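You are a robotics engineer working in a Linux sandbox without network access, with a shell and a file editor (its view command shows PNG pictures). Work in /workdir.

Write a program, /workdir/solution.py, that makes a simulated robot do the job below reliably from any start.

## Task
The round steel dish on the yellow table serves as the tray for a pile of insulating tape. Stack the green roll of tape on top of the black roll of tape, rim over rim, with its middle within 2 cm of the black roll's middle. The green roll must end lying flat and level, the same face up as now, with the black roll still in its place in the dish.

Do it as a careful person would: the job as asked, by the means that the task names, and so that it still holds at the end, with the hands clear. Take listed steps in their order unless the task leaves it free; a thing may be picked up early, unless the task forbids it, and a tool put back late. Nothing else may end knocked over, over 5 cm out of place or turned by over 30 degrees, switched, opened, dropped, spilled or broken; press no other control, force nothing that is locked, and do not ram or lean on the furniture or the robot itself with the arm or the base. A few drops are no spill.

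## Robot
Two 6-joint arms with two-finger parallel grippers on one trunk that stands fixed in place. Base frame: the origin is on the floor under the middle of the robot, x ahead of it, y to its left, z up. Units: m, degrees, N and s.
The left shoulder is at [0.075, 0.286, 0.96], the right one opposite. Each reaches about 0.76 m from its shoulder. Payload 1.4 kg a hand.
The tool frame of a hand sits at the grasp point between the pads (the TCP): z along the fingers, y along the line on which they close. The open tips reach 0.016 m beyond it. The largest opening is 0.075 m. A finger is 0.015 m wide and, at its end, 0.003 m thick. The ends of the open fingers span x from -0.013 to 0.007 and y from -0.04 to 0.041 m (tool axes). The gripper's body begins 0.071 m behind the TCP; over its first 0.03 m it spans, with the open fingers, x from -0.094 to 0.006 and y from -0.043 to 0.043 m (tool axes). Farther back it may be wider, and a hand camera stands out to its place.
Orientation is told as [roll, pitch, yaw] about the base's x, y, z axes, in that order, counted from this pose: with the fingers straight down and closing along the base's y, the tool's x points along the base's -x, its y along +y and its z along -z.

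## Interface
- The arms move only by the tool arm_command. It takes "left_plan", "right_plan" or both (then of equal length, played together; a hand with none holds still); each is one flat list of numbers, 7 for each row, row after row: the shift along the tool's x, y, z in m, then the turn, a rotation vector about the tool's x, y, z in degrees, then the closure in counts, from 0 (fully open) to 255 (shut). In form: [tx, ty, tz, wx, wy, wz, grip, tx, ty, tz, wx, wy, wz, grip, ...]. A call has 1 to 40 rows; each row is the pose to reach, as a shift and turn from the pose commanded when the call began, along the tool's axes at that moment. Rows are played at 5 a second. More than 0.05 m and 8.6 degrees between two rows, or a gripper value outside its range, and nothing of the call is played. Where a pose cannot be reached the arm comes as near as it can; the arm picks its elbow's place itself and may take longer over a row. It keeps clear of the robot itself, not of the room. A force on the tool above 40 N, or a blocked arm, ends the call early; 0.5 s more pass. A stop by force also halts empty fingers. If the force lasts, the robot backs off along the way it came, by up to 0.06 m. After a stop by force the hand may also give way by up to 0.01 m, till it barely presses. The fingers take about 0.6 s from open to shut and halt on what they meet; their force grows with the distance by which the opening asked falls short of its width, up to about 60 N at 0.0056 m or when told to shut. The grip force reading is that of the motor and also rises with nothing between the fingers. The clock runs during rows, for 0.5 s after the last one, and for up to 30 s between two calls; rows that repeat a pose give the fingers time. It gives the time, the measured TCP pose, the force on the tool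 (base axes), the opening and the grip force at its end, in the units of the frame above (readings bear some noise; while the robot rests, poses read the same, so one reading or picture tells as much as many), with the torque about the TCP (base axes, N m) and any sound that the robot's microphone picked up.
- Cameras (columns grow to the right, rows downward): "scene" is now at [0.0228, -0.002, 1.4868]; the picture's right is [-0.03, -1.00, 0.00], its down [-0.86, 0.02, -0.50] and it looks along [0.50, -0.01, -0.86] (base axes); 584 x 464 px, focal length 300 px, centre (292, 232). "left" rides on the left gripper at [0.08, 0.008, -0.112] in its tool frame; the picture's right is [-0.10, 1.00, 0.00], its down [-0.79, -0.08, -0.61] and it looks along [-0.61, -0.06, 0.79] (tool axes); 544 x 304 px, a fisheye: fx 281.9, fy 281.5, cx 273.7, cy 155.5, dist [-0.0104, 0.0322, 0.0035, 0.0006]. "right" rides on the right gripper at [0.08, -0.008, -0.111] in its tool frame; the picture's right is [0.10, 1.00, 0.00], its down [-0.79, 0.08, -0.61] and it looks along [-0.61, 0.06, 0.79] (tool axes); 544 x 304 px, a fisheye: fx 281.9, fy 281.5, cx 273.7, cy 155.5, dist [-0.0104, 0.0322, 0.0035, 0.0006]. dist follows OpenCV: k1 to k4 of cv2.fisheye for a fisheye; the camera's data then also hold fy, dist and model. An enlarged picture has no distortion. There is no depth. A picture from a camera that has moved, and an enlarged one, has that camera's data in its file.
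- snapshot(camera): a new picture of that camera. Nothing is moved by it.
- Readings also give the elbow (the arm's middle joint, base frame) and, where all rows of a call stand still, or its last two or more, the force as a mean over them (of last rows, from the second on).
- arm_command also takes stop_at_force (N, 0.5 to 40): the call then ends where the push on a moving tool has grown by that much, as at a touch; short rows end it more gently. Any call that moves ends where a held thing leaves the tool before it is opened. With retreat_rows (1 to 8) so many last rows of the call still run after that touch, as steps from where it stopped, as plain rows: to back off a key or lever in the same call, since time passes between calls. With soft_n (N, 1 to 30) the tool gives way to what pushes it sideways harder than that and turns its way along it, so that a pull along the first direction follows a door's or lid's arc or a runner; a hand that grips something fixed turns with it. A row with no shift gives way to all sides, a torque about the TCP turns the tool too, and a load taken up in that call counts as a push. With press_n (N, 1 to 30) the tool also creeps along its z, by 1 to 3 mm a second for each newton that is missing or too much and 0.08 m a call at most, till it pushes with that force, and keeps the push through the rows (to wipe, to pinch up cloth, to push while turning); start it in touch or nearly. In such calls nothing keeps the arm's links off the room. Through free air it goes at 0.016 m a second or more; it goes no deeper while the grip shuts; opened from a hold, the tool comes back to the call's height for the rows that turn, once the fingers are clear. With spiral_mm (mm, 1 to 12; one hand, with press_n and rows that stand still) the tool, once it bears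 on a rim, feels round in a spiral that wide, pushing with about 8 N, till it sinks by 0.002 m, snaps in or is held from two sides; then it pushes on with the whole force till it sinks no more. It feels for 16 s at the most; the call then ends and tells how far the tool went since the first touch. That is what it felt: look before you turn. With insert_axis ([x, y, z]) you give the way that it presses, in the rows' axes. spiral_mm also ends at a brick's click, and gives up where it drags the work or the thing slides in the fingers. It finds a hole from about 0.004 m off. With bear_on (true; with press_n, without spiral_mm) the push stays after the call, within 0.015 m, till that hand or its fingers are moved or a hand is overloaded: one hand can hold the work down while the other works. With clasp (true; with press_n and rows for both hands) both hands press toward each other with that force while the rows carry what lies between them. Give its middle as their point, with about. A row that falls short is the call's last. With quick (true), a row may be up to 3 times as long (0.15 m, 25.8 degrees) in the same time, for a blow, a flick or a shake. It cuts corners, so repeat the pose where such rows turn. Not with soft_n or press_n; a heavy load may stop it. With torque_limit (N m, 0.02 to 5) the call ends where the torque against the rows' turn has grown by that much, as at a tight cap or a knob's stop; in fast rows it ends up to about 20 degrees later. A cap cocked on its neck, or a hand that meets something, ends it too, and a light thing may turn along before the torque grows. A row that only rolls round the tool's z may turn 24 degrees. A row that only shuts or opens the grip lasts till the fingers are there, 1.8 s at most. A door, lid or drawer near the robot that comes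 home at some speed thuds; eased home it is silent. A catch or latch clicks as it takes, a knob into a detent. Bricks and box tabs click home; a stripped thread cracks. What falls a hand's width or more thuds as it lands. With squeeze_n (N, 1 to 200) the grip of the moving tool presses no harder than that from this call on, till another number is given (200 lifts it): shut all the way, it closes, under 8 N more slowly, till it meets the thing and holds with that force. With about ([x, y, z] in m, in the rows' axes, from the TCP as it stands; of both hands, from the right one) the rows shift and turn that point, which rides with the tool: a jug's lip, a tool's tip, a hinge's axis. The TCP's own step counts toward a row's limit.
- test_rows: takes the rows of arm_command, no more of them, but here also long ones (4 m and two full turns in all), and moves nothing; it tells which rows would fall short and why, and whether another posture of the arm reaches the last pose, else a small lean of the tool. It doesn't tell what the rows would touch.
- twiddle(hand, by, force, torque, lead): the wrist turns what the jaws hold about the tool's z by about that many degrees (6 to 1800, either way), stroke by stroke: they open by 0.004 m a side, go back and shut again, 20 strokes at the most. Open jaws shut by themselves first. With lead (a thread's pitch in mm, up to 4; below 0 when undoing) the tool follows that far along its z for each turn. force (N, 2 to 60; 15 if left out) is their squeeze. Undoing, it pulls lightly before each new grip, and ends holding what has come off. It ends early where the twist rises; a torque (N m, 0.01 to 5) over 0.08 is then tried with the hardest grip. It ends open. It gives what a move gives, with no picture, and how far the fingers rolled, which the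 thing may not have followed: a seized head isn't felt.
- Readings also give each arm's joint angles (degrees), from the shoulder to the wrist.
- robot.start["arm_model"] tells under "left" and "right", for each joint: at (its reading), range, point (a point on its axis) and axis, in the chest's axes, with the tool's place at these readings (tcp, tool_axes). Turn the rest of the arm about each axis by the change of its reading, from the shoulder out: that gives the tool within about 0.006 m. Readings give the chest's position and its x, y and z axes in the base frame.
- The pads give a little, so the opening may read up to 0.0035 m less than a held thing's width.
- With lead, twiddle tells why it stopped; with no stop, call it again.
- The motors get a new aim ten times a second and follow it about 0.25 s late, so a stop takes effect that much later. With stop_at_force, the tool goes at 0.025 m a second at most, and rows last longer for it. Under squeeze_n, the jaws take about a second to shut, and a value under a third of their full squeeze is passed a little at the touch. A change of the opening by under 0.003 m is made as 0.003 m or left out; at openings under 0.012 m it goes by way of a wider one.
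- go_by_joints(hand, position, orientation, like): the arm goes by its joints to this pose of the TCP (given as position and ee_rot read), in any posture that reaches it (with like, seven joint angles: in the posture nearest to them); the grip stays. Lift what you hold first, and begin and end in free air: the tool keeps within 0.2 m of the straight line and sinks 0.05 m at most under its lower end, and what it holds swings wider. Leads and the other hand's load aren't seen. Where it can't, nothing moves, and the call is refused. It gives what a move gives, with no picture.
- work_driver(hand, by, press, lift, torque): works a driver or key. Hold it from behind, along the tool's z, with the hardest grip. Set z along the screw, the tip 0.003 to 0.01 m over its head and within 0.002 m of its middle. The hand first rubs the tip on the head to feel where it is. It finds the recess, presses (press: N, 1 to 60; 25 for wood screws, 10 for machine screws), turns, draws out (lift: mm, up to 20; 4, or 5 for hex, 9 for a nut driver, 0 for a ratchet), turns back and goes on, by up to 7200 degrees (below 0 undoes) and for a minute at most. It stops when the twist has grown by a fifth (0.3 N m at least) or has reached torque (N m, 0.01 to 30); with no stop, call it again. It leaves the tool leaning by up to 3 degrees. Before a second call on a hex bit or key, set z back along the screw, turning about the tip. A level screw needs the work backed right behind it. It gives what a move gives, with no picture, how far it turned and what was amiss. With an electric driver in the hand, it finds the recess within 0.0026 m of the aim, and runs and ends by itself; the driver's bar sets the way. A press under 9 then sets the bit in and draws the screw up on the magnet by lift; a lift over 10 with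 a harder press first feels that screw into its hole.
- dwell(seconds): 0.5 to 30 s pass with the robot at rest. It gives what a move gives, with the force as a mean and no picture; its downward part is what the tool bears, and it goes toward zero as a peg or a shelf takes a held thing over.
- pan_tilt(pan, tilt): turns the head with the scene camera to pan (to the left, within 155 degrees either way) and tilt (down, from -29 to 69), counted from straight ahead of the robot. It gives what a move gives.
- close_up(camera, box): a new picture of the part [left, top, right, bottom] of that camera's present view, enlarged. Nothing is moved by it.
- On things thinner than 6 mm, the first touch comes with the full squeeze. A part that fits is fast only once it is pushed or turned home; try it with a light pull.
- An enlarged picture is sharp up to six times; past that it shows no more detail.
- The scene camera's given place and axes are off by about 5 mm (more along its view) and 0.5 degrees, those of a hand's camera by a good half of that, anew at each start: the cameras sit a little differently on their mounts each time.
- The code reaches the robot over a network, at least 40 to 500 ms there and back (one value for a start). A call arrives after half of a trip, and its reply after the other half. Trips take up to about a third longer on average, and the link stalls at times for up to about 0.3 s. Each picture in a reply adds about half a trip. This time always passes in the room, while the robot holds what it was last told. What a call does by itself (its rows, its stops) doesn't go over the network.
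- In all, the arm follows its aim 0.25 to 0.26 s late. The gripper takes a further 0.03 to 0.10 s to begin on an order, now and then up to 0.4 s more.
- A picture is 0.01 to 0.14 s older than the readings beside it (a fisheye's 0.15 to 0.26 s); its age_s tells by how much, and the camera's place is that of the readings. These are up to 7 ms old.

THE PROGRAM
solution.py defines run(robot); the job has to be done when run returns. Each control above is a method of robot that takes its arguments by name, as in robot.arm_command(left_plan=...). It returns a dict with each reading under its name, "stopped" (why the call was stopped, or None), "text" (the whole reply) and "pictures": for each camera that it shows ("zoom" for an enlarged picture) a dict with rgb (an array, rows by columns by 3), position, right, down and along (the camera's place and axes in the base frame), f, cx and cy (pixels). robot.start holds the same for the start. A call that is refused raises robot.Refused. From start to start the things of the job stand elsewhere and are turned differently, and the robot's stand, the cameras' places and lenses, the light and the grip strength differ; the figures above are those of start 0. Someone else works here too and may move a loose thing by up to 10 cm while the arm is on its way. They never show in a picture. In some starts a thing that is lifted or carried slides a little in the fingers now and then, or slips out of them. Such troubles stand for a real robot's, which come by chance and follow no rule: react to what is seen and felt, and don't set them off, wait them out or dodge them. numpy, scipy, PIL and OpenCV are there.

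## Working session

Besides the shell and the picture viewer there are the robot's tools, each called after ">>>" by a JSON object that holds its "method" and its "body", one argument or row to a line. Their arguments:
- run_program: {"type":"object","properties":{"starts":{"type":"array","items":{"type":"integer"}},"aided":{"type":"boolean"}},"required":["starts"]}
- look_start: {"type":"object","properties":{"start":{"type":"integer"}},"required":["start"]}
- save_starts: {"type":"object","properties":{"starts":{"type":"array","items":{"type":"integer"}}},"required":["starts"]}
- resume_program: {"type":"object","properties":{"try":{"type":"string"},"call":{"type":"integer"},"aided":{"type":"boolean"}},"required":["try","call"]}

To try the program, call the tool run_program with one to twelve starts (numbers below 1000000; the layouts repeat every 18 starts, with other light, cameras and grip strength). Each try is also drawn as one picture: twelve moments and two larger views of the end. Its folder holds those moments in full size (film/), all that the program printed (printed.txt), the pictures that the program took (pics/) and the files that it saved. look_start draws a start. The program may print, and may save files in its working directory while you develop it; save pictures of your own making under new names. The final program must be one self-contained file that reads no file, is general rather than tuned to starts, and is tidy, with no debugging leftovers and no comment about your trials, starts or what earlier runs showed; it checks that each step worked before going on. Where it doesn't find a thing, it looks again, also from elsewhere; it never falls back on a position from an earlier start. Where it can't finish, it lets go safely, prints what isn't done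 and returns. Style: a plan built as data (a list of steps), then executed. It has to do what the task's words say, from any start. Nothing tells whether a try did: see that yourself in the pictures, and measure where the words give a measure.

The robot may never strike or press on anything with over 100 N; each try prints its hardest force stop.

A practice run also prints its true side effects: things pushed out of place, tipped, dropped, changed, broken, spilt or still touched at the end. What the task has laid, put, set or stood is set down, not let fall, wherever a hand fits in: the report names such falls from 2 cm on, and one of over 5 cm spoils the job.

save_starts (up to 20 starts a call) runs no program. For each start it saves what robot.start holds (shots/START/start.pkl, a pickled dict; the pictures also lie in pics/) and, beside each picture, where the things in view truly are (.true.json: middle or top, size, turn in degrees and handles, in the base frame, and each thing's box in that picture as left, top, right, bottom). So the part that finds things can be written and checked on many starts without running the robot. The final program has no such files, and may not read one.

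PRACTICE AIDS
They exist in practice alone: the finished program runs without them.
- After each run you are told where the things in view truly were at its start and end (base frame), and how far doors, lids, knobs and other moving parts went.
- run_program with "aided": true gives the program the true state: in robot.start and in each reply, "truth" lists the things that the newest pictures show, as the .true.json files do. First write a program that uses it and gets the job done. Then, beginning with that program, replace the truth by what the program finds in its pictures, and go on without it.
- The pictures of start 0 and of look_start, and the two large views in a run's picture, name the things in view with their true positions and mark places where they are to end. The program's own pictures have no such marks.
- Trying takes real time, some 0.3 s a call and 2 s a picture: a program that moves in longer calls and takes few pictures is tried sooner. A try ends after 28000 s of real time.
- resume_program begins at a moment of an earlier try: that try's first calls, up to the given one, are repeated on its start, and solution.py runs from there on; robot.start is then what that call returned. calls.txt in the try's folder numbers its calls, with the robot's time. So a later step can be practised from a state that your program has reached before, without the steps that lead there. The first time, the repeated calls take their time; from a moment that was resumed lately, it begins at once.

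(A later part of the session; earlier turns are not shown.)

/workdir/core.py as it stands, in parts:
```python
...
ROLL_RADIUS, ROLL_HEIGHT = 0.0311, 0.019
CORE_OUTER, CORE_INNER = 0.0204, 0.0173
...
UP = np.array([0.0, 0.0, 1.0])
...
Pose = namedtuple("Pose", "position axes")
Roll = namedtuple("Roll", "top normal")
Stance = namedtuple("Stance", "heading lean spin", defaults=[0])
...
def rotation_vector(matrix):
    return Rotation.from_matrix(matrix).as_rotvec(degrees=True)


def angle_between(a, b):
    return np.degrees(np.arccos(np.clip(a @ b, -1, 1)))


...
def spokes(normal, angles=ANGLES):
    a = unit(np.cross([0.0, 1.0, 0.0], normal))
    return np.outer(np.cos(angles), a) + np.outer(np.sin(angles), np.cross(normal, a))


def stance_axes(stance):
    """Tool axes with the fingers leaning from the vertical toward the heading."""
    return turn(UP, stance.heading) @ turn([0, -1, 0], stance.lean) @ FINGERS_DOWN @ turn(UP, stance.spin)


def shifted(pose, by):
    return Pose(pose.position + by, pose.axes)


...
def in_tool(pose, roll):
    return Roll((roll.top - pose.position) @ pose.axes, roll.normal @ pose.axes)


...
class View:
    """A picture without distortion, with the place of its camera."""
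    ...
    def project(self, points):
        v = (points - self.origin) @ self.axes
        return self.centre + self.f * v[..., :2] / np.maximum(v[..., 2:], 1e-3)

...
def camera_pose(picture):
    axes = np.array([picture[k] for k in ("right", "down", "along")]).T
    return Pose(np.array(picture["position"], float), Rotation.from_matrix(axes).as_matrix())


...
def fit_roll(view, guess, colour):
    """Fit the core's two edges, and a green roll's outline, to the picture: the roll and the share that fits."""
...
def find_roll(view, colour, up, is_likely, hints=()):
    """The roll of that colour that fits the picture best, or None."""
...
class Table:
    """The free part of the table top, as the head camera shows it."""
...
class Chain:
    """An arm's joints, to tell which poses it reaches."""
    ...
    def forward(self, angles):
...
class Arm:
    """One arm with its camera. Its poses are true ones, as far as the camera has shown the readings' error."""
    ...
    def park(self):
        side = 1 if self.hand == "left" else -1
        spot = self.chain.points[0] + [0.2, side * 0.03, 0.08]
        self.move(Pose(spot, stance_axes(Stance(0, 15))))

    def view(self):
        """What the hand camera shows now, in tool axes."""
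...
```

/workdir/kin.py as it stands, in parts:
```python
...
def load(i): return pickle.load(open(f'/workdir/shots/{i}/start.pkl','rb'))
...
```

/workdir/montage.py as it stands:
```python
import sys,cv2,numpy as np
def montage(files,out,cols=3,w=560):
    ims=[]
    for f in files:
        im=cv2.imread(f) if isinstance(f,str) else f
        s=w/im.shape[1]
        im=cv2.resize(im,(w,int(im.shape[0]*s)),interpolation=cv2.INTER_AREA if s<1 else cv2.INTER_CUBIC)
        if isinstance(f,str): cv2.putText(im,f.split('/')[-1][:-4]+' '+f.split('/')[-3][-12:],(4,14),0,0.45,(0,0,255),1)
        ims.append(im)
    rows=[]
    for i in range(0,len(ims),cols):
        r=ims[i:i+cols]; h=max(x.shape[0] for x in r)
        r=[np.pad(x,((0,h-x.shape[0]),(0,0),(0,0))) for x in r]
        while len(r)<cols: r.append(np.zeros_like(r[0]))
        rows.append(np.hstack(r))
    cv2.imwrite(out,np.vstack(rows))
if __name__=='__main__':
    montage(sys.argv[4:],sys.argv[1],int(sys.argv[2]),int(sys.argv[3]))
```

>>> {"method": "run_program", "body": {
  "starts": [7,14,15,11,8],
  "aided": true
}}

```text
start 7: the program ran to its end; ended at 121 s after 92 calls; force stops 0; side effects: none; picture: runs/007_start7/film.png
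truly, at the start (base frame, m): insulating tape middle [0.576, -0.114, 0.769], turned 128.0 degrees; insulating tape middle [0.621, 0.072, 0.783], turned -45.0 degrees; masking tape middle [0.441, 0.175, 0.772], turned -45.0 degrees; left table drawer middle [0.371, 0.322, 0.658], slid to 0.0 (shut 0.0, open 0.34); steel parts dish middle [0.621, 0.072, 0.781], turned -45.0 degrees
truly, at the end (base frame, m): insulating tape middle [0.618, 0.075, 0.802], turned 146.0 degrees; insulating tape middle [0.621, 0.072, 0.783], turned -45.0 degrees; socket switch middle [0.334, 0.577, 0.794], turned to -12.0 degrees (shut -12.0, open 12.0); left table drawer middle [0.371, 0.322, 0.658], slid to 0.0 (shut 0.0, open 0.34); masking tape middle [0.441, 0.175, 0.772], turned -45.0 degrees
truly, parts that move: left table drawer slides from 0 (shut) to 340 (open) mm: 0 at the start, 0 to 0 on the way, 0 at the end; socket switch turns from -12 (shut) to 12 (open) degrees: -12 at the start, -12 to -12 on the way, -12 at the end; right table drawer slides from 0 (shut) to 340 (open) mm: 0 at the start, 0 to 0 on the way, 0 at the end; motor shaft turns from 0 (shut) to 360 (open) degrees: 0 at the start, 0 to 0 on the way, 0 at the end; ring clasp turns from 0 (shut) to 70 (open) degrees: 50 at the start, 50 to 50 on the way, 50 at the end; tilt knob turns from -180 (shut) to 90 (open) degrees: -0 at the start, -0 to -0 on the way, -0 at the end
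could not set it down: the green roll is not between the fingers
The green roll lies on the black one.

start 14: the program ran to its end; ended at 81 s after 65 calls; force stops 0; side effects: none; picture: runs/007_start14/film.png
truly, at the start (base frame, m): insulating tape middle [0.66, 0.005, 0.769], turned 102.0 degrees; insulating tape middle [0.537, 0.156, 0.783], turned -45.0 degrees; masking tape middle [0.357, 0.258, 0.772], turned -45.0 degrees; steel parts dish middle [0.537, 0.156, 0.781], turned -45.0 degrees; left table drawer middle [0.406, 0.286, 0.658], slid to 0.0 (shut 0.0, open 0.34); socket switch middle [0.369, 0.542, 0.794], turned to -12.0 degrees (shut -12.0, open 12.0)
truly, at the end (base frame, m): insulating tape middle [0.541, 0.156, 0.802], turned 106.0 degrees; insulating tape middle [0.537, 0.156, 0.783], turned -45.0 degrees; masking tape middle [0.357, 0.258, 0.772], turned -45.0 degrees; socket switch middle [0.369, 0.542, 0.794], turned to -12.0 degrees (shut -12.0, open 12.0); left table drawer middle [0.406, 0.286, 0.658], slid to 0.0 (shut 0.0, open 0.34); steel parts dish middle [0.537, 0.156, 0.781], turned -45.0 degrees
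truly, parts that move: left table drawer slides from 0 (shut) to 340 (open) mm: 0 at the start, 0 to 0 on the way, 0 at the end; socket switch turns from -12 (shut) to 12 (open) degrees: -12 at the start, -12 to -12 on the way, -12 at the end; right table drawer slides from 0 (shut) to 340 (open) mm: 0 at the start, 0 to 0 on the way, 0 at the end; motor shaft turns from 0 (shut) to 360 (open) degrees: 0 at the start, 0 to 0 on the way, 0 at the end; tilt knob turns from -180 (shut) to 90 (open) degrees: -0 at the start, -0 to -0 on the way, -0 at the end; ring clasp turns from 0 (shut) to 70 (open) degrees: 50 at the start, 50 to 50 on the way, 50 at the end
could not look closely at the green roll: the green roll has moved
The green roll lies on the black one.

start 15: the program ran to its end; ended at 98 s after 80 calls; force stops 0; side effects: none; picture: runs/007_start15/film.png
truly, at the start (base frame, m): insulating tape middle [0.72, -0.185, 0.769], turned -132.0 degrees; insulating tape middle [0.598, 0.095, 0.783], turned -45.0 degrees; masking tape middle [0.418, 0.197, 0.772], turned -45.0 degrees; steel parts dish middle [0.598, 0.095, 0.781], turned -45.0 degrees; left table drawer middle [0.336, 0.357, 0.658], slid to 0.0 (shut 0.0, open 0.34)
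truly, at the end (base frame, m): insulating tape middle [0.756, -0.235, 0.769], turned -144.0 degrees; insulating tape middle [0.598, 0.095, 0.783], turned -45.0 degrees; masking tape middle [0.418, 0.197, 0.772], turned -45.0 degrees; steel parts dish middle [0.598, 0.095, 0.781], turned -45.0 degrees; left table drawer middle [0.336, 0.357, 0.658], slid to 0.0 (shut 0.0, open 0.34); right table drawer middle [0.721, -0.028, 0.658], slid to 0.0 (shut 0.0, open 0.34); spinner knob middle [0.607, 0.496, 0.777], turned -45.0 degrees
truly, parts that move: left table drawer slides from 0 (shut) to 340 (open) mm: 0 at the start, 0 to 0 on the way, 0 at the end; socket switch turns from -12 (shut) to 12 (open) degrees: -12 at the start, -12 to -12 on the way, -12 at the end; right table drawer slides from 0 (shut) to 340 (open) mm: 0 at the start, 0 to 0 on the way, 0 at the end; ring clasp turns from 0 (shut) to 70 (open) degrees: 50 at the start, 50 to 50 on the way, 50 at the end
could not look closely at the green roll: the right hand does not see the green roll where it lay
there is no free table to pull the green roll onto
there is no free table to pull the green roll onto
there is no free table to pull the green roll onto
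there is no free table to pull the green roll onto
there is no free table to pull the green roll onto
there is no free table to pull the green roll onto
Not done: the green roll is not stacked on the black one.

start 11: the program ran to its end; ended at 51 s after 44 calls; force stops 0; side effects: none; picture: runs/007_start11/film.png
truly, at the start (base frame, m): insulating tape middle [0.574, -0.095, 0.769], turned 11.0 degrees; insulating tape middle [0.474, 0.219, 0.783], turned -45.0 degrees; steel parts dish middle [0.474, 0.219, 0.781], turned -45.0 degrees; masking tape middle [0.294, 0.321, 0.772], turned -45.0 degrees; left table drawer middle [0.336, 0.357, 0.658], slid to 0.0 (shut 0.0, open 0.34); spinner knob middle [0.607, 0.496, 0.777], turned -45.0 degrees; cover screw middle [0.57, 0.517, 0.767], turned -160.0 degrees; parts tub middle [0.593, 0.536, 0.78], turned 173.0 degrees
truly, at the end (base frame, m): insulating tape middle [0.477, 0.219, 0.802], turned 37.0 degrees; insulating tape middle [0.474, 0.219, 0.783], turned -45.0 degrees; masking tape middle [0.294, 0.321, 0.772], turned -45.0 degrees; steel parts dish middle [0.474, 0.219, 0.781], turned -45.0 degrees; left table drawer middle [0.336, 0.357, 0.658], slid to 0.0 (shut 0.0, open 0.34); socket switch middle [0.298, 0.613, 0.794], turned to -12.0 degrees (shut -12.0, open 12.0); cover screw middle [0.57, 0.517, 0.767], turned -160.0 degrees; spinner knob middle [0.607, 0.496, 0.777], turned -45.0 degrees
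truly, parts that move: left table drawer slides from 0 (shut) to 340 (open) mm: 0 at the start, 0 to 0 on the way, 0 at the end; socket switch turns from -12 (shut) to 12 (open) degrees: -12 at the start, -12 to -12 on the way, -12 at the end; right table drawer slides from 0 (shut) to 340 (open) mm: 0 at the start, 0 to 0 on the way, 0 at the end; tilt knob turns from -180 (shut) to 90 (open) degrees: -0 at the start, -0 to -0 on the way, -0 at the end; motor shaft turns from 0 (shut) to 360 (open) degrees: 0 at the start, 0 to 0 on the way, 0 at the end
The green roll lies on the black one.

start 8: the program ran to its end; ended at 44 s after 44 calls; force stops 0; side effects: none; picture: runs/007_start8/film.png
truly, at the start (base frame, m): insulating tape middle [0.53, 0.028, 0.769], turned -143.0 degrees; insulating tape middle [0.433, 0.118, 0.783], turned -45.0 degrees; masking tape middle [0.253, 0.221, 0.772], turned -45.0 degrees; steel parts dish middle [0.433, 0.118, 0.781], turned -45.0 degrees; left table drawer middle [0.3, 0.251, 0.658], slid to 0.0 (shut 0.0, open 0.34); socket switch middle [0.263, 0.507, 0.794], turned to -12.0 degrees (shut -12.0, open 12.0); spinner knob middle [0.571, 0.39, 0.777], turned -45.0 degrees; parts tub middle [0.558, 0.43, 0.78], turned 173.0 degrees
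truly, at the end (base frame, m): insulating tape middle [0.437, 0.118, 0.802], turned -127.0 degrees; insulating tape middle [0.433, 0.118, 0.783], turned -45.0 degrees; masking tape middle [0.253, 0.221, 0.772], turned -45.0 degrees; socket switch middle [0.263, 0.507, 0.794], turned to -12.0 degrees (shut -12.0, open 12.0); left table drawer middle [0.3, 0.251, 0.658], slid to 0.0 (shut 0.0, open 0.34); steel parts dish middle [0.433, 0.118, 0.781], turned -45.0 degrees; spinner knob middle [0.571, 0.39, 0.777], turned -45.0 degrees; parts tub middle [0.558, 0.43, 0.78], turned 173.0 degrees; guard nut middle [0.577, 0.453, 0.77], turned -37.0 degrees; off button middle [0.531, 0.596, 0.837], slid to -0.0 (shut 0.0, open 0.007); low speed button middle [0.545, 0.583, 0.839], slid to -0.0 (shut 0.0, open 0.007); medium speed button middle [0.559, 0.57, 0.841], slid to -0.0 (shut 0.0, open 0.007); high speed button middle [0.573, 0.557, 0.843], slid to -0.0 (shut 0.0, open 0.007)
truly, parts that move: left table drawer slides from 0 (shut) to 340 (open) mm: 0 at the start, 0 to 0 on the way, 0 at the end; socket switch turns from -12 (shut) to 12 (open) degrees: -12 at the start, -12 to -12 on the way, -12 at the end; off button slides from 0 (shut) to 7 (open) mm: -0 at the start, -0 to -0 on the way, -0 at the end; low speed button slides from 0 (shut) to 7 (open) mm: -0 at the start, -0 to -0 on the way, -0 at the end; medium speed button slides from 0 (shut) to 7 (open) mm: -0 at the start, -0 to -0 on the way, -0 at the end; high speed button slides from 0 (shut) to 7 (open) mm: -0 at the start, -0 to -0 on the way, -0 at the end; right table drawer slides from 0 (shut) to 340 (open) mm: 0 at the start, 0 to 0 on the way, 0 at the end; tilt knob turns from -180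 (shut) to 90 (open) degrees: -0 at the start, -0 to -0 on the way, -0 at the end
The green roll lies on the black one.
```

```bash
cd /workdir && grep -B7 -A3 "^SETBACK" runs/007_start7/log.txt | cut -c1-200; echo; head -40 runs/007_start15/log.txt | grep -v "^STEP" | cut -c1-170; ls runs/007_start15/pics/*.png | head -22 | xargs -n1 basename | tr '\n' ' '; echo;  ls runs/007_start7/pics/*.png | head -30 | xargs -n1 basename | tr '\n' ' '
```

```text
  #35 held [-14.4  -1.2  15.7] lean/roll [51.2  0.2] base [617.2  78.1 836.5] share 0.65 [0.606, 0.077, 0.835] tilt 6 | [0.621, 0.072, 0.783] tilt 0
  #35 locate black [625.1  74.  786. ] skew [ 1.8 -1.6 -1.9] share 1.0 [0.606, 0.077, 0.835] tilt 6 | [0.621, 0.072, 0.783] tilt 0
STEP #35 set it down [2.8 0.  0. ]
  #36 47.0 move l to [603.9  74.1 811.6] err [-9.1  3.9  3.5] [-3.4 -3.8 -0.2] F [-1.5, 1.4, 0.4] w 0.0593 elb 88.8
  #37 held [-14.6  -0.3  15.6] lean/roll [51.  -0.5] base [616.4  78.9 818.7] share 0.56 [0.606, 0.078, 0.817] tilt 6 | [0.621, 0.072, 0.783] tilt 0
  #38 49.2 move l to [603.8  73.3 801.5] err [-7.6  4.   0.3] [-3.2 -4.1 -0. ] F [-0.7, 0.3, 1.7] w 0.0593 elb 89.0
   SETBACK held_roll the green roll is not between the fingers [0.607, 0.076, 0.804] tilt 6 | [0.621, 0.072, 0.783] tilt 0
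SETBACK could not set it down: the green roll is not between the fingers
STEP #39 let go safely [2.8 0.  0. ]
  #40 51.6 move l to [596.5  77.3 832.3] err [-28.6  20.1 -13.6] [-2.6 -2.4 -0.2] F [3.9, -1.7, -2.7] w 0.0593 elb 103.7
  #41 54.5 move l to [560.8 -94.8 836.8] err [-25.9  22.5   6.4] [-3.2 -3.9  0.8] F [-3.7, 4.3, 0.4] w 0.0593 elb 85.8

  #1 2.6 move l to [260.1 330.  999.1] err [ 0.   0.4 -1.6] [0.3 0.4 0.5] F [0.6, -0.3, -1.3] w 0.075 elb 115.6
  #2 4.5 move r to [ 260.1 -330.   999.1] err [0.1 2.5 0.6] [0.5 0.2 0.1] F [1.7, -0.4, 1.6] w 0.075 elb 115.0
  #7 survey green [ 709.7 -188.   772.9] [ 0.  0. 57.] black [586.4  93.1 790.6] [0.72, -0.185, 0.769] tilt 0 | [0.598, 0.095, 0.783] tilt 0
PLAN 10 right [ 9.8 42.   0. ] swerve 0
  #8 11.5 move r to [ 611.4 -204.9  878.9] err [-4.4 -1.   0.6] [ 0.1  0.2 -0.3] F [-4.8, -1.4, -0.5] w 0.075 elb 82.0
  calib right [-1.9  3.8 -0.1]
  #9 locate green [ 722.5 -184.1  777.3] skew [ 0.2 -0.3 -0.1] share 0.99 [0.72, -0.185, 0.769] tilt 0 | [0.598, 0.095, 0.783] tilt 0
  #10 13.0 move r to [ 650.6 -196.5  853.5] err [ 1.4 -0.3  4.9] [ 0.1 -0.8 -0.2] F [-7.4, -2.0, 0.4] w 0.075 elb 66.1
  #11 locate green [ 721.6 -183.1  777.7] skew [ 0.2 -0.2 -0.2] share 0.99 [0.72, -0.185, 0.769] tilt 0 | [0.598, 0.095, 0.783] tilt 0
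  #12 14.4 move r to [ 669.5 -192.1  831.6] err [1.4 0.5 6.3] [ 0.1 -0.6 -0.1] F [-9.5, -0.9, 0.0] w 0.075 elb 57.8
   SETBACK locate the right hand does not see the green roll where it lay [0.768, -0.228, 0.769] tilt 0 | [0.598, 0.095, 0.783] tilt 0
SETBACK could not look closely at the green roll: the right hand does not see the green roll where it lay
  #14 16.2 move r to [ 644.3 -196.3  916.6] err [ 2.2  0.7 -8.6] [-0.2  1.  -0. ] F [0.4, 0.2, -0.7] w 0.075 elb 58.9
  #15 19.8 move r to [ 260.1 -330.   999.1] err [ 4.7 -0.4  0.4] [-0.2 -0.5 -0.4] F [1.6, 1.8, 2.2] w 0.075 elb 114.8
  #20 survey green [ 758.8 -231.8  771.4] [ 0.  0. 57.] black [586.3  93.1 790.6] [0.768, -0.228, 0.769] tilt 0 | [0.598, 0.095, 0.783] tilt 0
PLAN 4 right [  5.6  42.  -90. ] swerve 0
  #21 29.4 move r to [ 651.  -243.3  882.3] err [-3.5 -0.3  3.1] [-0.2  0.2 -0.3] F [-4.7, -1.3, 1.2] w 0.075 elb 82.4
  #22 locate green [ 769.6 -233.3  777.6] skew [ 0.4 -0.3 -0.1] share 1.0 [0.768, -0.228, 0.769] tilt 0 | [0.598, 0.095, 0.783] tilt 0
  #23 30.9 move r to [ 688.4 -242.2  858.8] err [-0.5 -0.3  8.1] [ 0.2 -1.1 -0.4] F [-6.3, -0.5, -0.4] w 0.075 elb 68.9
  #24 locate green [ 769.4 -232.2  777.6] skew [ 0.4 -0.3 -0.1] share 0.99 [0.768, -0.228, 0.769] tilt 0 | [0.598, 0.095, 0.783] tilt 0
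  #25 32.3 move r to [ 708.2 -239.2  836.6] err [ 0.7 -0.2  7.7] [ 0.1 -1.1 -0.4] F [-7.6, -0.3, 0.7] w 0.075 elb 59.7
  #26 locate green [ 769.  -231.5  777.9] skew [ 0.4 -0.3 -0.1] share 0.99 [0.768, -0.228, 0.769] tilt 0 | [0.598, 0.095, 0.783] tilt 0
  #27 35.2 move r to [ 708.  -223.6  836.8] err [ -0.9 -11.2  -8. ] [  93.1   -0.3 -104.3] F [5.1, 1.0, -1.7] w 0.075 elb 64.9
  #28 locate green [ 769.4 -232.1  779.3] skew [ 0.4 -0.4 -0. ] share 0.99 [0.768, -0.228, 0.769] tilt 0 | [0.598, 0.095, 0.783] tilt 0
  #29 grip 255 0.0 21.8 [0.768, -0.228, 0.769] tilt 0 | [0.598, 0.095, 0.783] tilt 0
  #30 41.2 move r to [ 735.  -227.2  808.5] err [ -5.9 -17.9   8.9] [  94.6   -1.6 -104.1] F [-7.7, -0.9, 0.2] w 0.0 elb 56.0
  #31 locate green [ 769.4 -232.1  778.7] skew [ 0.5 -0.3 -0.1] share 0.91 [0.768, -0.228, 0.769] tilt 0 | [0.598, 0.095, 0.783] tilt 0
  #32 42.1 move r to [ 735.  -227.2  807.8] err [ -5.9 -18.    9.6] [  94.7   -1.7 -104. ] F [-7.9, -1.4, 1.0] w 0.0 elb 56.0
  #33 locate green [ 769.4 -232.   778.6] skew [ 0.5 -0.3 -0.1] share 0.92 [0.768, -0.228, 0.769] tilt 0 | [0.598, 0.095, 0.783] tilt 0
  #34 43.5 move r to [ 735.  -227.1  807.8] err [  3.4 -18.2   3.7] [  94.9   -1.7 -103.9] F [-8.2, -0.5, 0.7] w 0.0 elb 50.6
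000_left.png 000_right.png 000_scene.png 005_scene.png 006_zoom.png 007_zoom.png 008_zoom.png 011_zoom.png 013_zoom.png 015_zoom.png 020_scene.png 021_zoom.png 022_zoom.png 023_zoom.png 026_zoom.png 028_zoom.png 030_zoom.png 033_zoom.png 037_zoom.png 039_zoom.png 041_zoom.png 043_zoom.png 
000_left.png 000_right.png 000_scene.png 005_scene.png 006_zoom.png 007_zoom.png 008_zoom.png 011_zoom.png 013_zoom.png 015_zoom.png 018_zoom.png 020_zoom.png 022_zoom.png 025_zoom.png 027_zoom.png 032_zoom.png 035_zoom.png 037_zoom.png 039_zoom.png 042_zoom.png 044_zoom.png 046_zoom.png 059_scene.png 060_zoom.png 061_zoom.png 062_zoom.png 065_zoom.png 067_zoom.png 069_zoom.png 072_zoom.png 
```

```bash
cd /workdir && sed -n 6,52p runs/007_start7/log.txt | grep -v "^STEP" | cut -c1-175; python3 - <<'E'
import json
for l in open('runs/007_start7/moves.jsonl'):
    d=json.loads(l)
    if 15<d['n']<46: print(d['n'],d['q'],d['rows'])
E
P=runs/007_start7/pics; python3 montage.py m.png 4 400 $P/025_zoom.png $P/027_zoom.png $P/032_zoom.png $P/035_zoom.png $P/037_zoom.png $P/039_zoom.png $P/044_zoom.png $P/046_zoom.png
```

```text
  #7 survey green [ 586.2 -107.   773.8] [ 0.  0. 57.] black [627.9  79.6 793.1] [0.576, -0.114, 0.769] tilt 0 | [0.621, 0.072, 0.783] tilt 0
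PLAN 10 left [-37.7  44.    0. ] swerve 0
  #8 14.8 move l to [504.4 -43.7 876.2] err [-0.8  4.3  2.6] [0.2 0.2 0.7] F [-3.8, 3.3, 0.2] w 0.075 elb 83.9
  calib left [ 0.5 -1.   1.8]
  #9 locate green [ 581.1 -114.4  771.7] skew [ 1.  -2.5 -1. ] share 1.0 [0.576, -0.114, 0.769] tilt 0 | [0.621, 0.072, 0.783] tilt 0
  #10 16.6 move l to [521.2 -68.  845.3] err [0.3 1.1 5.2] [-0.5 -0.5  0.2] F [-4.9, 4.0, -0.4] w 0.075 elb 71.7
  #11 locate green [ 580.6 -113.9  772.4] skew [ 1.1 -2.5 -1.1] share 1.0 [0.576, -0.114, 0.769] tilt 0 | [0.621, 0.072, 0.783] tilt 0
  #12 18.3 move l to [537.2 -80.3 824.5] err [ 0.4 -0.2  5.7] [-0.6 -0.4  0.2] F [-6.3, 5.9, 1.0] w 0.075 elb 63.6
  #13 locate green [ 580.3 -114.4  772.7] skew [ 1.2 -2.5 -1.1] share 0.9 [0.576, -0.114, 0.769] tilt 0 | [0.621, 0.072, 0.783] tilt 0
  #14 21.1 move l to [556.1 -95.7 799.6] err [-0.5  0.9  0.3] [-0.6 -0.4  0.2] F [-7.1, 5.8, 0.9] w 0.075 elb 52.5
  #15 locate green [ 580.4 -114.   773.2] skew [ 1.2 -2.4 -1.1] share 0.97 [0.576, -0.114, 0.769] tilt 0 | [0.621, 0.072, 0.783] tilt 0
  #16 23.8 move l to [ 575.5 -110.2  774.8] err [ 1.5  0.  -0. ] [-0.7 -0.5  0.5] F [-5.9, 6.2, 1.4] w 0.075 elb 29.9
  #17 locate green [ 592.8 -122.1  769.6] skew [ 1.8 -8.  -1.8] share 0.6 [0.576, -0.114, 0.769] tilt 0 | [0.621, 0.072, 0.783] tilt 0
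  #18 25.4 move l to [ 587.9 -118.2  771.3] err [-8.9  7.6  4.2] [-4.1 -4.   0.5] F [-2.4, 3.3, 1.1] w 0.075 elb 18.8
  #19 locate green [ 590.5 -119.8  770.2] skew [ 1.1 -8.4 -1.1] share 0.6 [0.576, -0.114, 0.769] tilt 0 | [0.621, 0.072, 0.783] tilt 0
  #20 27.1 move l to [ 585.5 -115.9  771.8] err [-6.7  5.1  3.7] [-3.6 -4.9  0.3] F [-3.6, 2.7, 1.8] w 0.075 elb 18.8
  #21 locate green [ 590.3 -119.3  770.3] skew [ 1.3 -8.4 -1.3] share 0.57 [0.576, -0.114, 0.769] tilt 0 | [0.621, 0.072, 0.783] tilt 0
  #22 28.7 move l to [ 585.3 -115.5  772. ] err [-5.9  4.9  3.9] [-3.9 -4.8  0.4] F [0.6, -0.5, 0.6] w 0.075 elb 18.8
  #23 locate green [ 577.3 -108.3  778.4] skew [ 1.3 -2.1 -1.2] share 0.6 [0.576, -0.114, 0.769] tilt 0 | [0.621, 0.072, 0.783] tilt 0
  #24 30.9 move l to [ 572.4 -104.5  780.1] err [ -3.1  -0.5 -10.8] [-3.7 -4.4 -0.2] F [3.2, -1.2, -2.1] w 0.075 elb 55.4
  #25 grip 255 0.0593 27.6 [0.573, -0.117, 0.77] tilt 0 | [0.621, 0.072, 0.783] tilt 0
  #26 35.3 move l to [557.  -99.2 829. ] err [-27.3  22.4  -8.1] [-2.3 -2.7 -0.1] F [4.0, -2.6, -2.2] w 0.0593 elb 82.9
  #27 held [-13.2  -0.3  13.4] lean/roll [51.8 -0.4] base [545.2 -89.4 824. ] share 0.75 [0.536, -0.087, 0.822] tilt 3 | [0.621, 0.072, 0.783] tilt 0
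  #28 38.7 move l to [588.3  70.9 858.9] err [-27.5  18.9 -11.3] [-3.2 -3.1 -0.6] F [2.9, -2.3, -1.4] w 0.0593 elb 99.5
  #29 held [-13.7  -0.7  14.4] lean/roll [51.4 -0.1] base [580.6  90.  851.1] share 0.69 [0.57, 0.087, 0.85] tilt 6 | [0.621, 0.072, 0.783] tilt 0
  #29 locate black [625.5  75.7 785.9] skew [ 1.8 -1.5 -1.9] share 0.93 [0.57, 0.087, 0.85] tilt 6 | [0.621, 0.072, 0.783] tilt 0
  #30 40.7 move l to [605.7  75.4 833.2] err [-14.    4.3  10.3] [-3.8 -3.7 -0.4] F [-4.6, 2.2, 0.3] w 0.0593 elb 89.4
  #31 held [-13.3  -0.4  13.8] lean/roll [51.6 -0.1] base [611.1  80.3 847. ] share 0.74 [0.602, 0.077, 0.846] tilt 6 | [0.621, 0.072, 0.783] tilt 0
  #31 locate black [625.2  74.6 785.9] skew [ 1.9 -1.6 -2. ] share 1.0 [0.602, 0.077, 0.846] tilt 6 | [0.621, 0.072, 0.783] tilt 0
  #32 42.5 move l to [606.1  74.2 833.1] err [-14.4   5.1  -1.9] [-3.5 -2.9 -0.5] F [-4.6, 2.1, 1.2] w 0.0593 elb 89.0
  #33 held [-11.3   0.5  10.6] lean/roll [52.1 -0.5] base [607.   80.6 834.4] share 0.6 [0.602, 0.078, 0.833] tilt 6 | [0.621, 0.072, 0.783] tilt 0
  #33 locate black [625.   74.  785.9] skew [ 1.8 -1.6 -1.9] share 1.0 [0.602, 0.078, 0.833] tilt 6 | [0.621, 0.072, 0.783] tilt 0
  #34 44.4 move l to [609.8  72.9 832.5] err [-13.9   5.5   0.5] [-3.3 -3.1 -0. ] F [-2.5, 1.5, 0.9] w 0.0593 elb 88.5
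  #35 held [-14.4  -1.2  15.7] lean/roll [51.2  0.2] base [617.2  78.1 836.5] share 0.65 [0.606, 0.077, 0.835] tilt 6 | [0.621, 0.072, 0.783] tilt 0
  #35 locate black [625.1  74.  786. ] skew [ 1.8 -1.6 -1.9] share 1.0 [0.606, 0.077, 0.835] tilt 6 | [0.621, 0.072, 0.783] tilt 0
  #36 47.0 move l to [603.9  74.1 811.6] err [-9.1  3.9  3.5] [-3.4 -3.8 -0.2] F [-1.5, 1.4, 0.4] w 0.0593 elb 88.8
  #37 held [-14.6  -0.3  15.6] lean/roll [51.  -0.5] base [616.4  78.9 818.7] share 0.56 [0.606, 0.078, 0.817] tilt 6 | [0.621, 0.072, 0.783] tilt 0
  #38 49.2 move l to [603.8  73.3 801.5] err [-7.6  4.   0.3] [-3.2 -4.1 -0. ] F [-0.7, 0.3, 1.7] w 0.0593 elb 89.0
   SETBACK held_roll the green roll is not between the fingers [0.607, 0.076, 0.804] tilt 6 | [0.621, 0.072, 0.783] tilt 0
SETBACK could not set it down: the green roll is not between the fingers
16 [39.0, 79.7, 0.0, 29.9, 28.1, 92.3, 0.4] 8
18 [38.9, 84.9, 0.0, 18.8, 34.8, 92.3, 0.1] 4
20 [39.0, 84.9, 0.0, 18.8, 34.8, 92.3, 0.1] 4
22 [38.9, 84.8, 0.0, 18.8, 34.6, 92.3, 0.1] 4
24 [39.0, 69.3, 0.0, 55.4, 7.7, 91.9, -0.3] 4
25 [39.2, 68.9, 0.0, 56.0, 7.5, 91.8, -0.1] 4
26 [39.2, 50.1, 0.0, 82.9, -4.2, 91.7, -0.1] 8
28 [27.9, 37.4, 0.0, 99.5, -5.9, 112.4, 20.9] 11
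30 [27.6, 43.9, 0.0, 89.4, -2.9, 113.0, 20.1] 4
32 [27.6, 45.6, 0.0, 89.0, -3.4, 113.0, 20.1] 3
34 [27.6, 45.9, 0.0, 88.5, -4.1, 113.3, 20.1] 3
36 [27.8, 48.1, 0.0, 88.8, -6.1, 113.7, 20.1] 7
38 [27.7, 50.0, 0.0, 89.0, -8.4, 113.3, 20.2] 5
40 [26.7, 41.0, 0.0, 103.7, -17.4, 111.6, 20.4] 6
41 [38.7, 46.9, 0.0, 85.8, -7.1, 92.1, -0.8] 11
42 [38.8, 55.8, 0.0, 84.8, -14.3, 92.2, -0.8] 12
43 [38.8, 55.7, 0.0, 84.9, -14.0, 92.2, -0.8] 4
44 [38.7, 37.8, 0.0, 113.0, -28.5, 92.2, -1.0] 11
45 [38.5, 17.3, 0.0, 133.6, -33.3, 91.9, -0.9] 5
```

View /workdir/m.png

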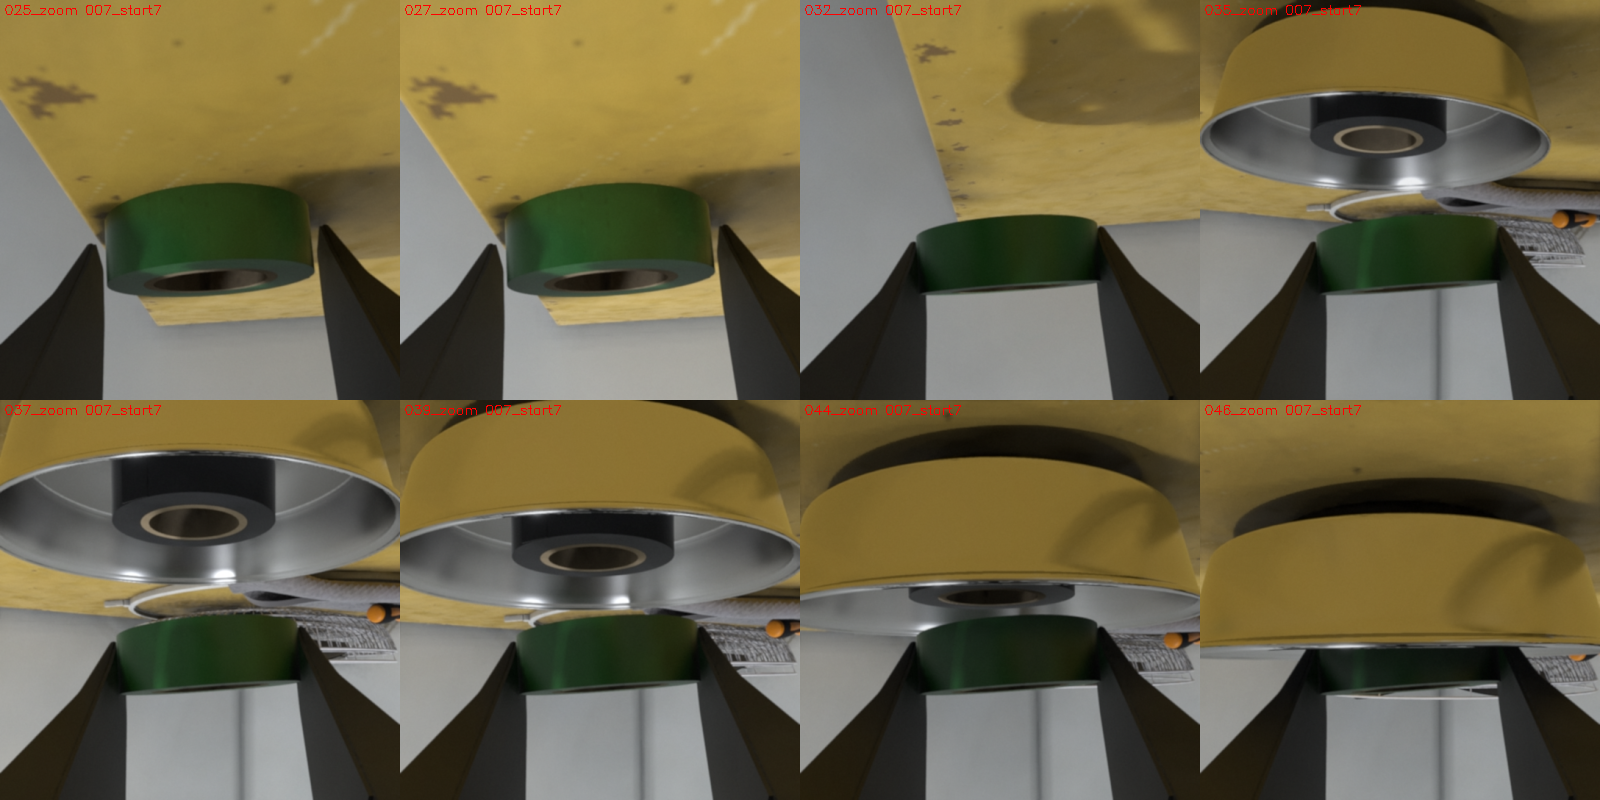

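```bash
cd /workdir && cat > dev.py <<'E'
import json,cv2,numpy as np,pickle
import core
from core import *
np.set_printoptions(precision=1, suppress=True, linewidth=200)
def pic(path):
    d=json.load(open(path[:-4]+'.json')); d['rgb']=cv2.imread(path)[...,::-1].copy(); return d
def draw(view,rolls,scale=1):
    im=np.ascontiguousarray(np.clip(view.rgb[...,::-1]*1.4,0,255).astype(np.uint8))
    im=cv2.resize(im,None,fx=scale,fy=scale,interpolation=cv2.INTER_CUBIC)
    for roll,c in zip(rolls,[(0,0,255),(255,0,0),(255,0,255),(0,255,255)]):
        if roll is None: continue
        for r,d in ((CORE_OUTER,0),(CORE_INNER,0),(ROLL_RADIUS,0),(ROLL_RADIUS,ROLL_HEIGHT)):
            for p in view.project(roll.top+r*spokes(roll.normal)-d*roll.normal):
                cv2.circle(im,tuple(int(v) for v in (p+0.5)*scale),1,c,-1)
    return im
E
cat runs/007_start7/pics/020_zoom.json; python3 - <<'E'
from dev import *
import kin
class R: pass
r=R(); r.start=kin.load(7); a=Arm(r,'left')
p=pic('runs/007_start7/pics/020_zoom.png'); print(p['rgb'].shape)
cam=camera_pose(p); axes=cam.axes@a.mount.axes.T; rd=Pose(cam.position-axes@a.mount.position,axes)
skew=Rotation.from_rotvec([1.2,-2.4,-1.1],degrees=True).as_matrix()
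pose=Pose(rd.position,rd.axes@skew)
v=View(p,shifted(a.mount,np.array([0.5,-1,1.8])/1e3))
hint=in_tool(pose,Roll(np.array([580.4,-114,773.2])/1e3,UP))
f,s=fit_roll(v,hint,'green'); print(hint.top*1e3,f.top*1e3,s,angle_between(f.normal,hint.normal))
g=find_roll(v,'green',hint.normal,lambda r:True,[hint]); print(g.top*1e3)
cv2.imwrite('m.png',draw(v,[hint,f,g],2)[400:900,200:1000])
E
```

```text
{"position": [0.4738, -0.0246, 0.8041], "right": [0.6581, 0.7477, 0.0893], "down": [0.0739, -0.1821, 0.9805], "along": [0.7494, -0.6387, -0.1751], "f": 589.3, "cx": 273.8, "cy": 391.9, "age_s": 0.245}(544, 544, 3)
[-1.3 -0.7  4.1] [-1.8  0.6 -0. ] 0.5138888888888888 0.15154356479544132
[-7.5  0.5 17.8]
```

View /workdir/m.png

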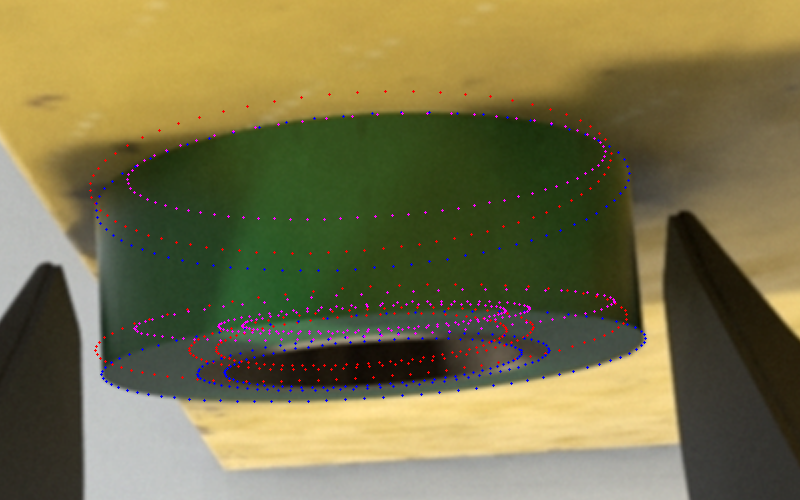

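```bash
cd /workdir && cat > exp3.py <<'E'

def run(robot):
    a = Arm(robot, "right")
    a.park()
    def mv(p, lean):
        goal = Pose(np.array(p), stance_axes(Stance(0, lean)))
        shift = (goal.position - a.aim.position) @ a.aim.axes
        twist = rotation_vector(a.aim.axes.T @ goal.axes)
        rows = [v for s in [*np.linspace(0, 1, 13)[1:], 1] for v in [*(s * shift), *(s * twist), 0]]
        a.aim = goal
        r = robot.arm_command(right_plan=[float(v) for v in rows])
        print(p, [k for k in r if not k.startswith(("left", "right"))], r["stopped"], "|", [l for l in r["text"].split("\n") if not l.startswith(("left", "chest", "head", "right_t", "right_g", "right_f", "right_el"))])
    mv([0.68, -0.3, 0.88], 40)
    mv([0.76, -0.3, 0.88], 40)
    mv([0.68, -0.3, 0.88], 40)
E
cat core.py exp3.py > solution.py
cat > lag.py <<'E'
from dev import *
import kin,glob
class R: pass
def ik(ch,pose,q):
    q=q.copy()
    for _ in range(200):
        tool,points,axes=ch.forward(q)
        e=np.r_[pose.position-tool.position,0.2*cv2.Rodrigues(pose.axes@tool.axes.T)[0][:,0]]
        if np.linalg.norm(e)<2e-5: break
        J=np.vstack([np.cross(axes,tool.position-points).T,0.2*axes.T])
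        st=np.degrees(np.linalg.solve(J.T@J+1e-6*np.eye(6),J.T@e)); q+=st*min(1,5/np.abs(st).max())
    return q
import sys
for run in sys.argv[1:]:
    s=int(run.split('start')[1]); st=kin.load(s%18); prev={}
    print(run)
    for l in open(f'runs/{run}/moves.jsonl'):
        d=json.loads(l); h=d['hand']; ch=Chain(st,h); at=np.array(st['arm_model'][h]['at'])[[0,1,3,4,5,6]]
        q=np.array(d['q'])[[0,1,3,4,5,6]]-at
        qa=ik(ch,Pose(*map(np.array,d['aim'])),q); qr=ik(ch,Pose(*map(np.array,d['read'])),q)
        if h in prev: print(d['n'],h[0],'dcmd',qa-prev[h],'lag',qa-qr,'model',np.abs(qr-q).max().round(1),'q',(q+at)[1:3])
        prev[h]=qa
E
python3 lag.py 007_start11 007_start14 | cut -c1-170
```

```text
007_start11
8 l dcmd [ 46.   59.2 -35.5 -48.8   2.2   8.3] lag [ 0.2  0.5  0.1 -0.5 -0.4 -0.5] model 0.2 q [39.4 79.9]
10 l dcmd [  1.    9.4 -11.1   1.7   2.3  -0.6] lag [ 0.1  0.6 -0.1  0.2  0.3 -0.2] model 0.2 q [48.7 69.1]
12 l dcmd [-0.   6.4 -6.8  0.3  0.1 -0.1] lag [ 0.1  0.9 -0.5  0.1  0.4 -0.2] model 0.3 q [54.8 62.9]
14 l dcmd [ 0.   8.9 -9.8  0.9 -0.   0. ] lag [ 0.1  0.7 -0.2  0.2  0.4 -0.2] model 0.4 q [63.9 52.8]
16 l dcmd [  0.   10.8 -15.4   4.7   0.   -0. ] lag [ 0.1  1.  -1.   0.8  0.4 -0.3] model 0.1 q [74.5 37.8]
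18 l dcmd [-0. -0.  0. -0. -0. -0.] lag [ 0.  -0.3  1.3 -0.8  0.  -0.2] model 0.6 q [75.5 36.1]
19 l dcmd [ 0.  -9.   3.2  5.7 -0.   0.3] lag [ 0.1 -1.6  1.1 -0.4  0.2  0.1] model 0.4 q [67.9 39.2]
21 l dcmd [-25.7 -54.   85.8 -32.3   0.3   0.4] lag [-0.  -0.8  0.6 -0.8 -0.2 -0.2] model 0.1 q [ 13.2 125.3]
23 l dcmd [-0.6  5.9 -1.9 -3.7 -0.1 -0.7] lag [-0.2  0.4 -0.4 -0.9 -0.2 -0.2] model 0.2 q [ 17.8 124.4]
25 l dcmd [-0.2  1.3 -0.9 -0.3 -0.2 -0.1] lag [-0.2  0.3 -0.5 -0.8 -0.3 -0.1] model 0.1 q [ 19.3 123.6]
27 l dcmd [ 0.   3.3  1.3 -4.6  0.   0. ] lag [-0.1  0.3  0.5 -1.  -0.2 -0.1] model 0.3 q [ 22.5 124.1]
29 l dcmd [ 0.1  1.5  2.4 -3.9  0.   0.1] lag [-0.2  0.5  0.4 -0.6 -0.2 -0. ] model 0.2 q [ 23.9 126.4]
31 l dcmd [0. 0. 0. 0. 0. 0.] lag [-0.2  0.5  0.4 -0.6 -0.3 -0.1] model 0.2 q [ 23.9 126.4]
32 l dcmd [  0.3 -15.5   3.   12.2   0.3   0.2] lag [ 0.  -0.7  0.4  0.3  0.1  0.1] model 0.2 q [  9.7 129.5]
34 l dcmd [ -0.  -12.8  -6.2  19.   -0.1  -0.1] lag [ 0.1 -0.5 -0.6  0.4  0.   0.1] model 0.1 q [ -3.3 124.1]
35 l dcmd [-18.7 -15.3  -8.2  49.3  -2.3  -7.2] lag [-0.1 -0.4 -0.4  0.4 -0.2 -0.1] model 0.1 q [-18.7 115.8]
007_start14
8 r dcmd [ 34.8  58.5 -27.5 -64.2   2.2   8.3] lag [ 0.4  1.  -1.2 -0.1 -0.1 -0.2] model 0.1 q [38.3 89. ]
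10 r dcmd [ 0.1  8.4 -8.3 -1.6 -1.9  2.3] lag [ 0.3  0.5 -0.1 -0.7 -0.1  0.1] model 0.1 q [47.1 79.6]
12 r dcmd [ 0.2  4.8 -4.5 -0.2  0.1  0.1] lag [ 0.3  0.8 -1.1 -0.2  0.   0.2] model 0.1 q [51.6 76.2]
14 r dcmd [ -0.2 -14.    5.9   8.6   0.1  -0.2] lag [ 0.2 -1.1  0.5  0.8  0.2  0.1] model 0.3 q [39.6 80.3]
15 r dcmd [-37.3 -58.7  35.1  56.6  -3.3 -10.5] lag [-0.2 -0.1 -0.4  0.5 -0.2 -0.3] model 0.1 q [-20.3 116.6]
21 l dcmd [ 39.3  62.7 -41.9 -43.1  23.3  33.6] lag [ 0.4  0.6  0.  -0.2  0.8  0.5] model 0.1 q [42.7 73.5]
23 l dcmd [-1.9  6.  -4.4 -2.5 -1.2 -1.6] lag [ 0.   0.7 -0.1 -0.8 -0.   0.1] model 0.1 q [48.6 69.3]
25 l dcmd [-1.3  5.9 -5.  -1.2 -0.8 -1. ] lag [-0.3  1.1 -0.9 -0.4 -0.3 -0.2] model 0.1 q [54.1 65.2]
27 l dcmd [ -5.8   2.5  -8.    7.7 -19.5 -22.9] lag [-0.2  1.1 -0.8  0.4 -0.1 -0.2] model 0.1 q [56.5 57. ]
29 l dcmd [  0.   10.  -11.5   2.1   0.   -0. ] lag [-0.1  1.5 -1.8  1.2 -0.2 -0.2] model 0.3 q [66.1 46.7]
31 l dcmd [ 0.2 -0.1  0.1  0.   0.2  0.1] lag [-0.   0.5  0.3 -0.2 -0.  -0.1] model 0.3 q [67.  44.7]
33 l dcmd [ 0.2 -0.6  1.  -0.4  0.1  0.2] lag [ 0.1 -0.1  1.1 -0.7  0.1  0.1] model 0.2 q [66.9 44.9]
35 l dcmd [ 0.2 -0.3  0.1  0.1  0.1  0.2] lag [ 0.3 -0.4  1.3 -0.7  0.3  0.3] model 0.3 q [66.9 44.9]
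37 l dcmd [  0.1  13.5 -21.1   7.6   0.1   0.1] lag [ 0.2  2.3 -3.1  1.6  0.3  0.3] model 0.1 q [77.9 27.9]
39 l dcmd [ 0.   1.  -0.7 -0.3 -0.   0. ] lag [ 0.1  0.8 -0.3  0.3  0.3  0.3] model 0.4 q [80.2 24.7]
41 l dcmd [ 0. -0.  0. -0.  0.  0.] lag [ 0.   0.1  0.7 -0.6  0.   0.1] model 1.2 q [80.6 24.5]
42 l dcmd [ -0.  -10.4   5.2   5.   -0.   -0.1] lag [ 0.  -1.6  1.  -0.9  0.   0. ] model 0.5 q [72.2 28.6]
44 l dcmd [ -6.  -43.1  72.8 -30.6  -0.7  -0.7] lag [-0.4 -0.9  0.2 -0.7 -0.3 -0.2] model 0.1 q [ 28.6 101.9]
46 l dcmd [-0.3  6.2 -5.2 -0.9 -0.1 -0.3] lag [-0.3  0.7 -0.9 -0.4 -0.2 -0.3] model 0.1 q [33.2 97.7]
48 l dcmd [ 0.2  3.7  1.3 -5.   0.1  0.1] lag [-0.1  0.6  0.4 -0.7 -0.1 -0.2] model 0.1 q [37.  97.9]
50 l dcmd [ 0.2  0.8  3.1 -3.9  0.1  0.1] lag [-0.   0.6  0.8 -0.7 -0.  -0.1] model 0.1 q [ 37.8 100.5]
52 l dcmd [-0.  0. -0.  0. -0. -0.] lag [-0.   0.6  0.5 -0.3 -0.1 -0.1] model 0.1 q [ 37.8 100.9]
53 l dcmd [ -0.  -12.9   4.1   8.2   0.1   0.1] lag [-0.1 -0.9  0.5  0.1 -0.1  0. ] model 0.1 q [ 26.3 104.9]
55 l dcmd [ 0.  -9.9 -5.2 15.2  0.1 -0. ] lag [-0.  -0.6 -0.8  0.6  0.   0. ] model 0.2 q [ 16.1 101.1]
56 l dcmd [-25.1 -34.4  14.9  42.3  -1.9  -7.7] lag [-0.2 -0.5  0.   0.5 -0.5 -0.2] model 0.1 q [-18.3 115. ]
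```

>>> {"method": "run_program", "body": {
  "starts": [0],
  "aided": true
}}

```text
start 0: the program ran to its end; ended at 11 s after 4 calls; force stops 0; side effects: none; picture: runs/008_start0/film.png
truly, at the start (base frame, m): insulating tape middle [0.596, -0.157, 0.769], turned 13.0 degrees; insulating tape middle [0.496, 0.126, 0.783], turned -45.0 degrees; masking tape middle [0.316, 0.229, 0.772], turned -45.0 degrees; steel parts dish middle [0.496, 0.126, 0.781], turned -45.0 degrees; left table drawer middle [0.336, 0.286, 0.658], slid to 0.0 (shut 0.0, open 0.34)
truly, at the end (base frame, m): insulating tape middle [0.596, -0.157, 0.769], turned 13.0 degrees; insulating tape middle [0.496, 0.126, 0.783], turned -45.0 degrees; masking tape middle [0.316, 0.229, 0.772], turned -45.0 degrees; right table drawer middle [0.721, -0.099, 0.658], slid to 0.0 (shut 0.0, open 0.34); steel parts dish middle [0.496, 0.126, 0.781], turned -45.0 degrees; left table drawer middle [0.336, 0.286, 0.658], slid to 0.0 (shut 0.0, open 0.34)
truly, parts that move: left table drawer slides from 0 (shut) to 340 (open) mm: 0 at the start, 0 to 0 on the way, 0 at the end; right table drawer slides from 0 (shut) to 340 (open) mm: 0 at the start, 0 to 0 on the way, 0 at the end
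[0.68, -0.3, 0.88] ['stopped', 'text', 'time_s', 'chest position', 'chest axes', 'head pan, tilt', 'truth', 'pictures'] None | ['time_s: 5.5', 'right_position: [0.6796, -0.303, 0.8863]', 'right_ee_rot: [-0.2, -40.5, 0.3]', 'right_joint angles: [-0.3, 58.3, 0.0, 45.7, 35.5, 89.8, -0.5]', "right joints allow a turn about the tool's z of: [120.0, -120.0]"]
[0.76, -0.3, 0.88] ['stopped', 'text', 'time_s', 'chest position', 'chest axes', 'head pan, tilt', 'truth', 'pictures'] None | ['time_s: 7.2', 'right_position: [0.7012, -0.3023, 0.886]', 'right_ee_rot: [-0.1, -40.7, 0.3]', 'right_joint angles: [-0.2, 73.3, 0.0, 16.6, 49.4, 89.8, -0.4]', 'right hand out of reach, approached as far as the arm can: row 4 (row 4: the arm is stretched; short by 0.007 m and 0.0 degrees)', "right joints allow a turn about the tool's z of: [120.0, -120.0]"]
[0.68, -0.3, 0.88] ['stopped', 'text', 'time_s', 'chest position', 'chest axes', 'head pan, tilt', 'truth', 'pictures'] None | ['time_s: 10.6', 'right_position: [0.6175, -0.3021, 0.873]', 'right_ee_rot: [-0.1, -38.9, 0.3]', 'right_joint angles: [-0.3, 42.4, 0.0, 76.9, 21.8, 89.7, -0.5]', "right joints allow a turn about the tool's z of: [120.0, -120.0]"]
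```

```bash
cd /workdir && cat > t5.py <<'E'
from dev import *
from montage import montage
ims=[]
for run,n,g,b in [('007_start15','020',[758.8,-231.8,771.4],[586.3,93.1,790.6]),('006_start4','005',[611.8,96.4,784.4],[505.8,188.3,801.4]),('007_start8','005',[530,28,778],[433,118,792])]:
    v=View(pic(f'runs/{run}/pics/{n}_scene.png'))
    t=Table(v,Roll(np.array(g)/1e3,UP),Roll(np.array(b)/1e3,UP))
    m=np.dstack([np.clip(t.to_border/0.15,0,1)*255,np.clip(t.to_clutter/0.15,0,1)*128,(t.to_border>0)*255]).astype(np.uint8).copy()
    for p in (g,b): cv2.circle(m,tuple(int(x) for x in ((np.array(p[:2])/1e3-t.CORNER)/t.CELL)[::-1]),6,(0,255,0),1)
    ims+=[v.rgb[...,::-1].astype(np.uint8).copy(),m[::-1,::-1].copy()]
montage(ims[::2]+ims[1::2],'m.png',3,530)
E
python3 t5.py
```

```text
(no output)
```

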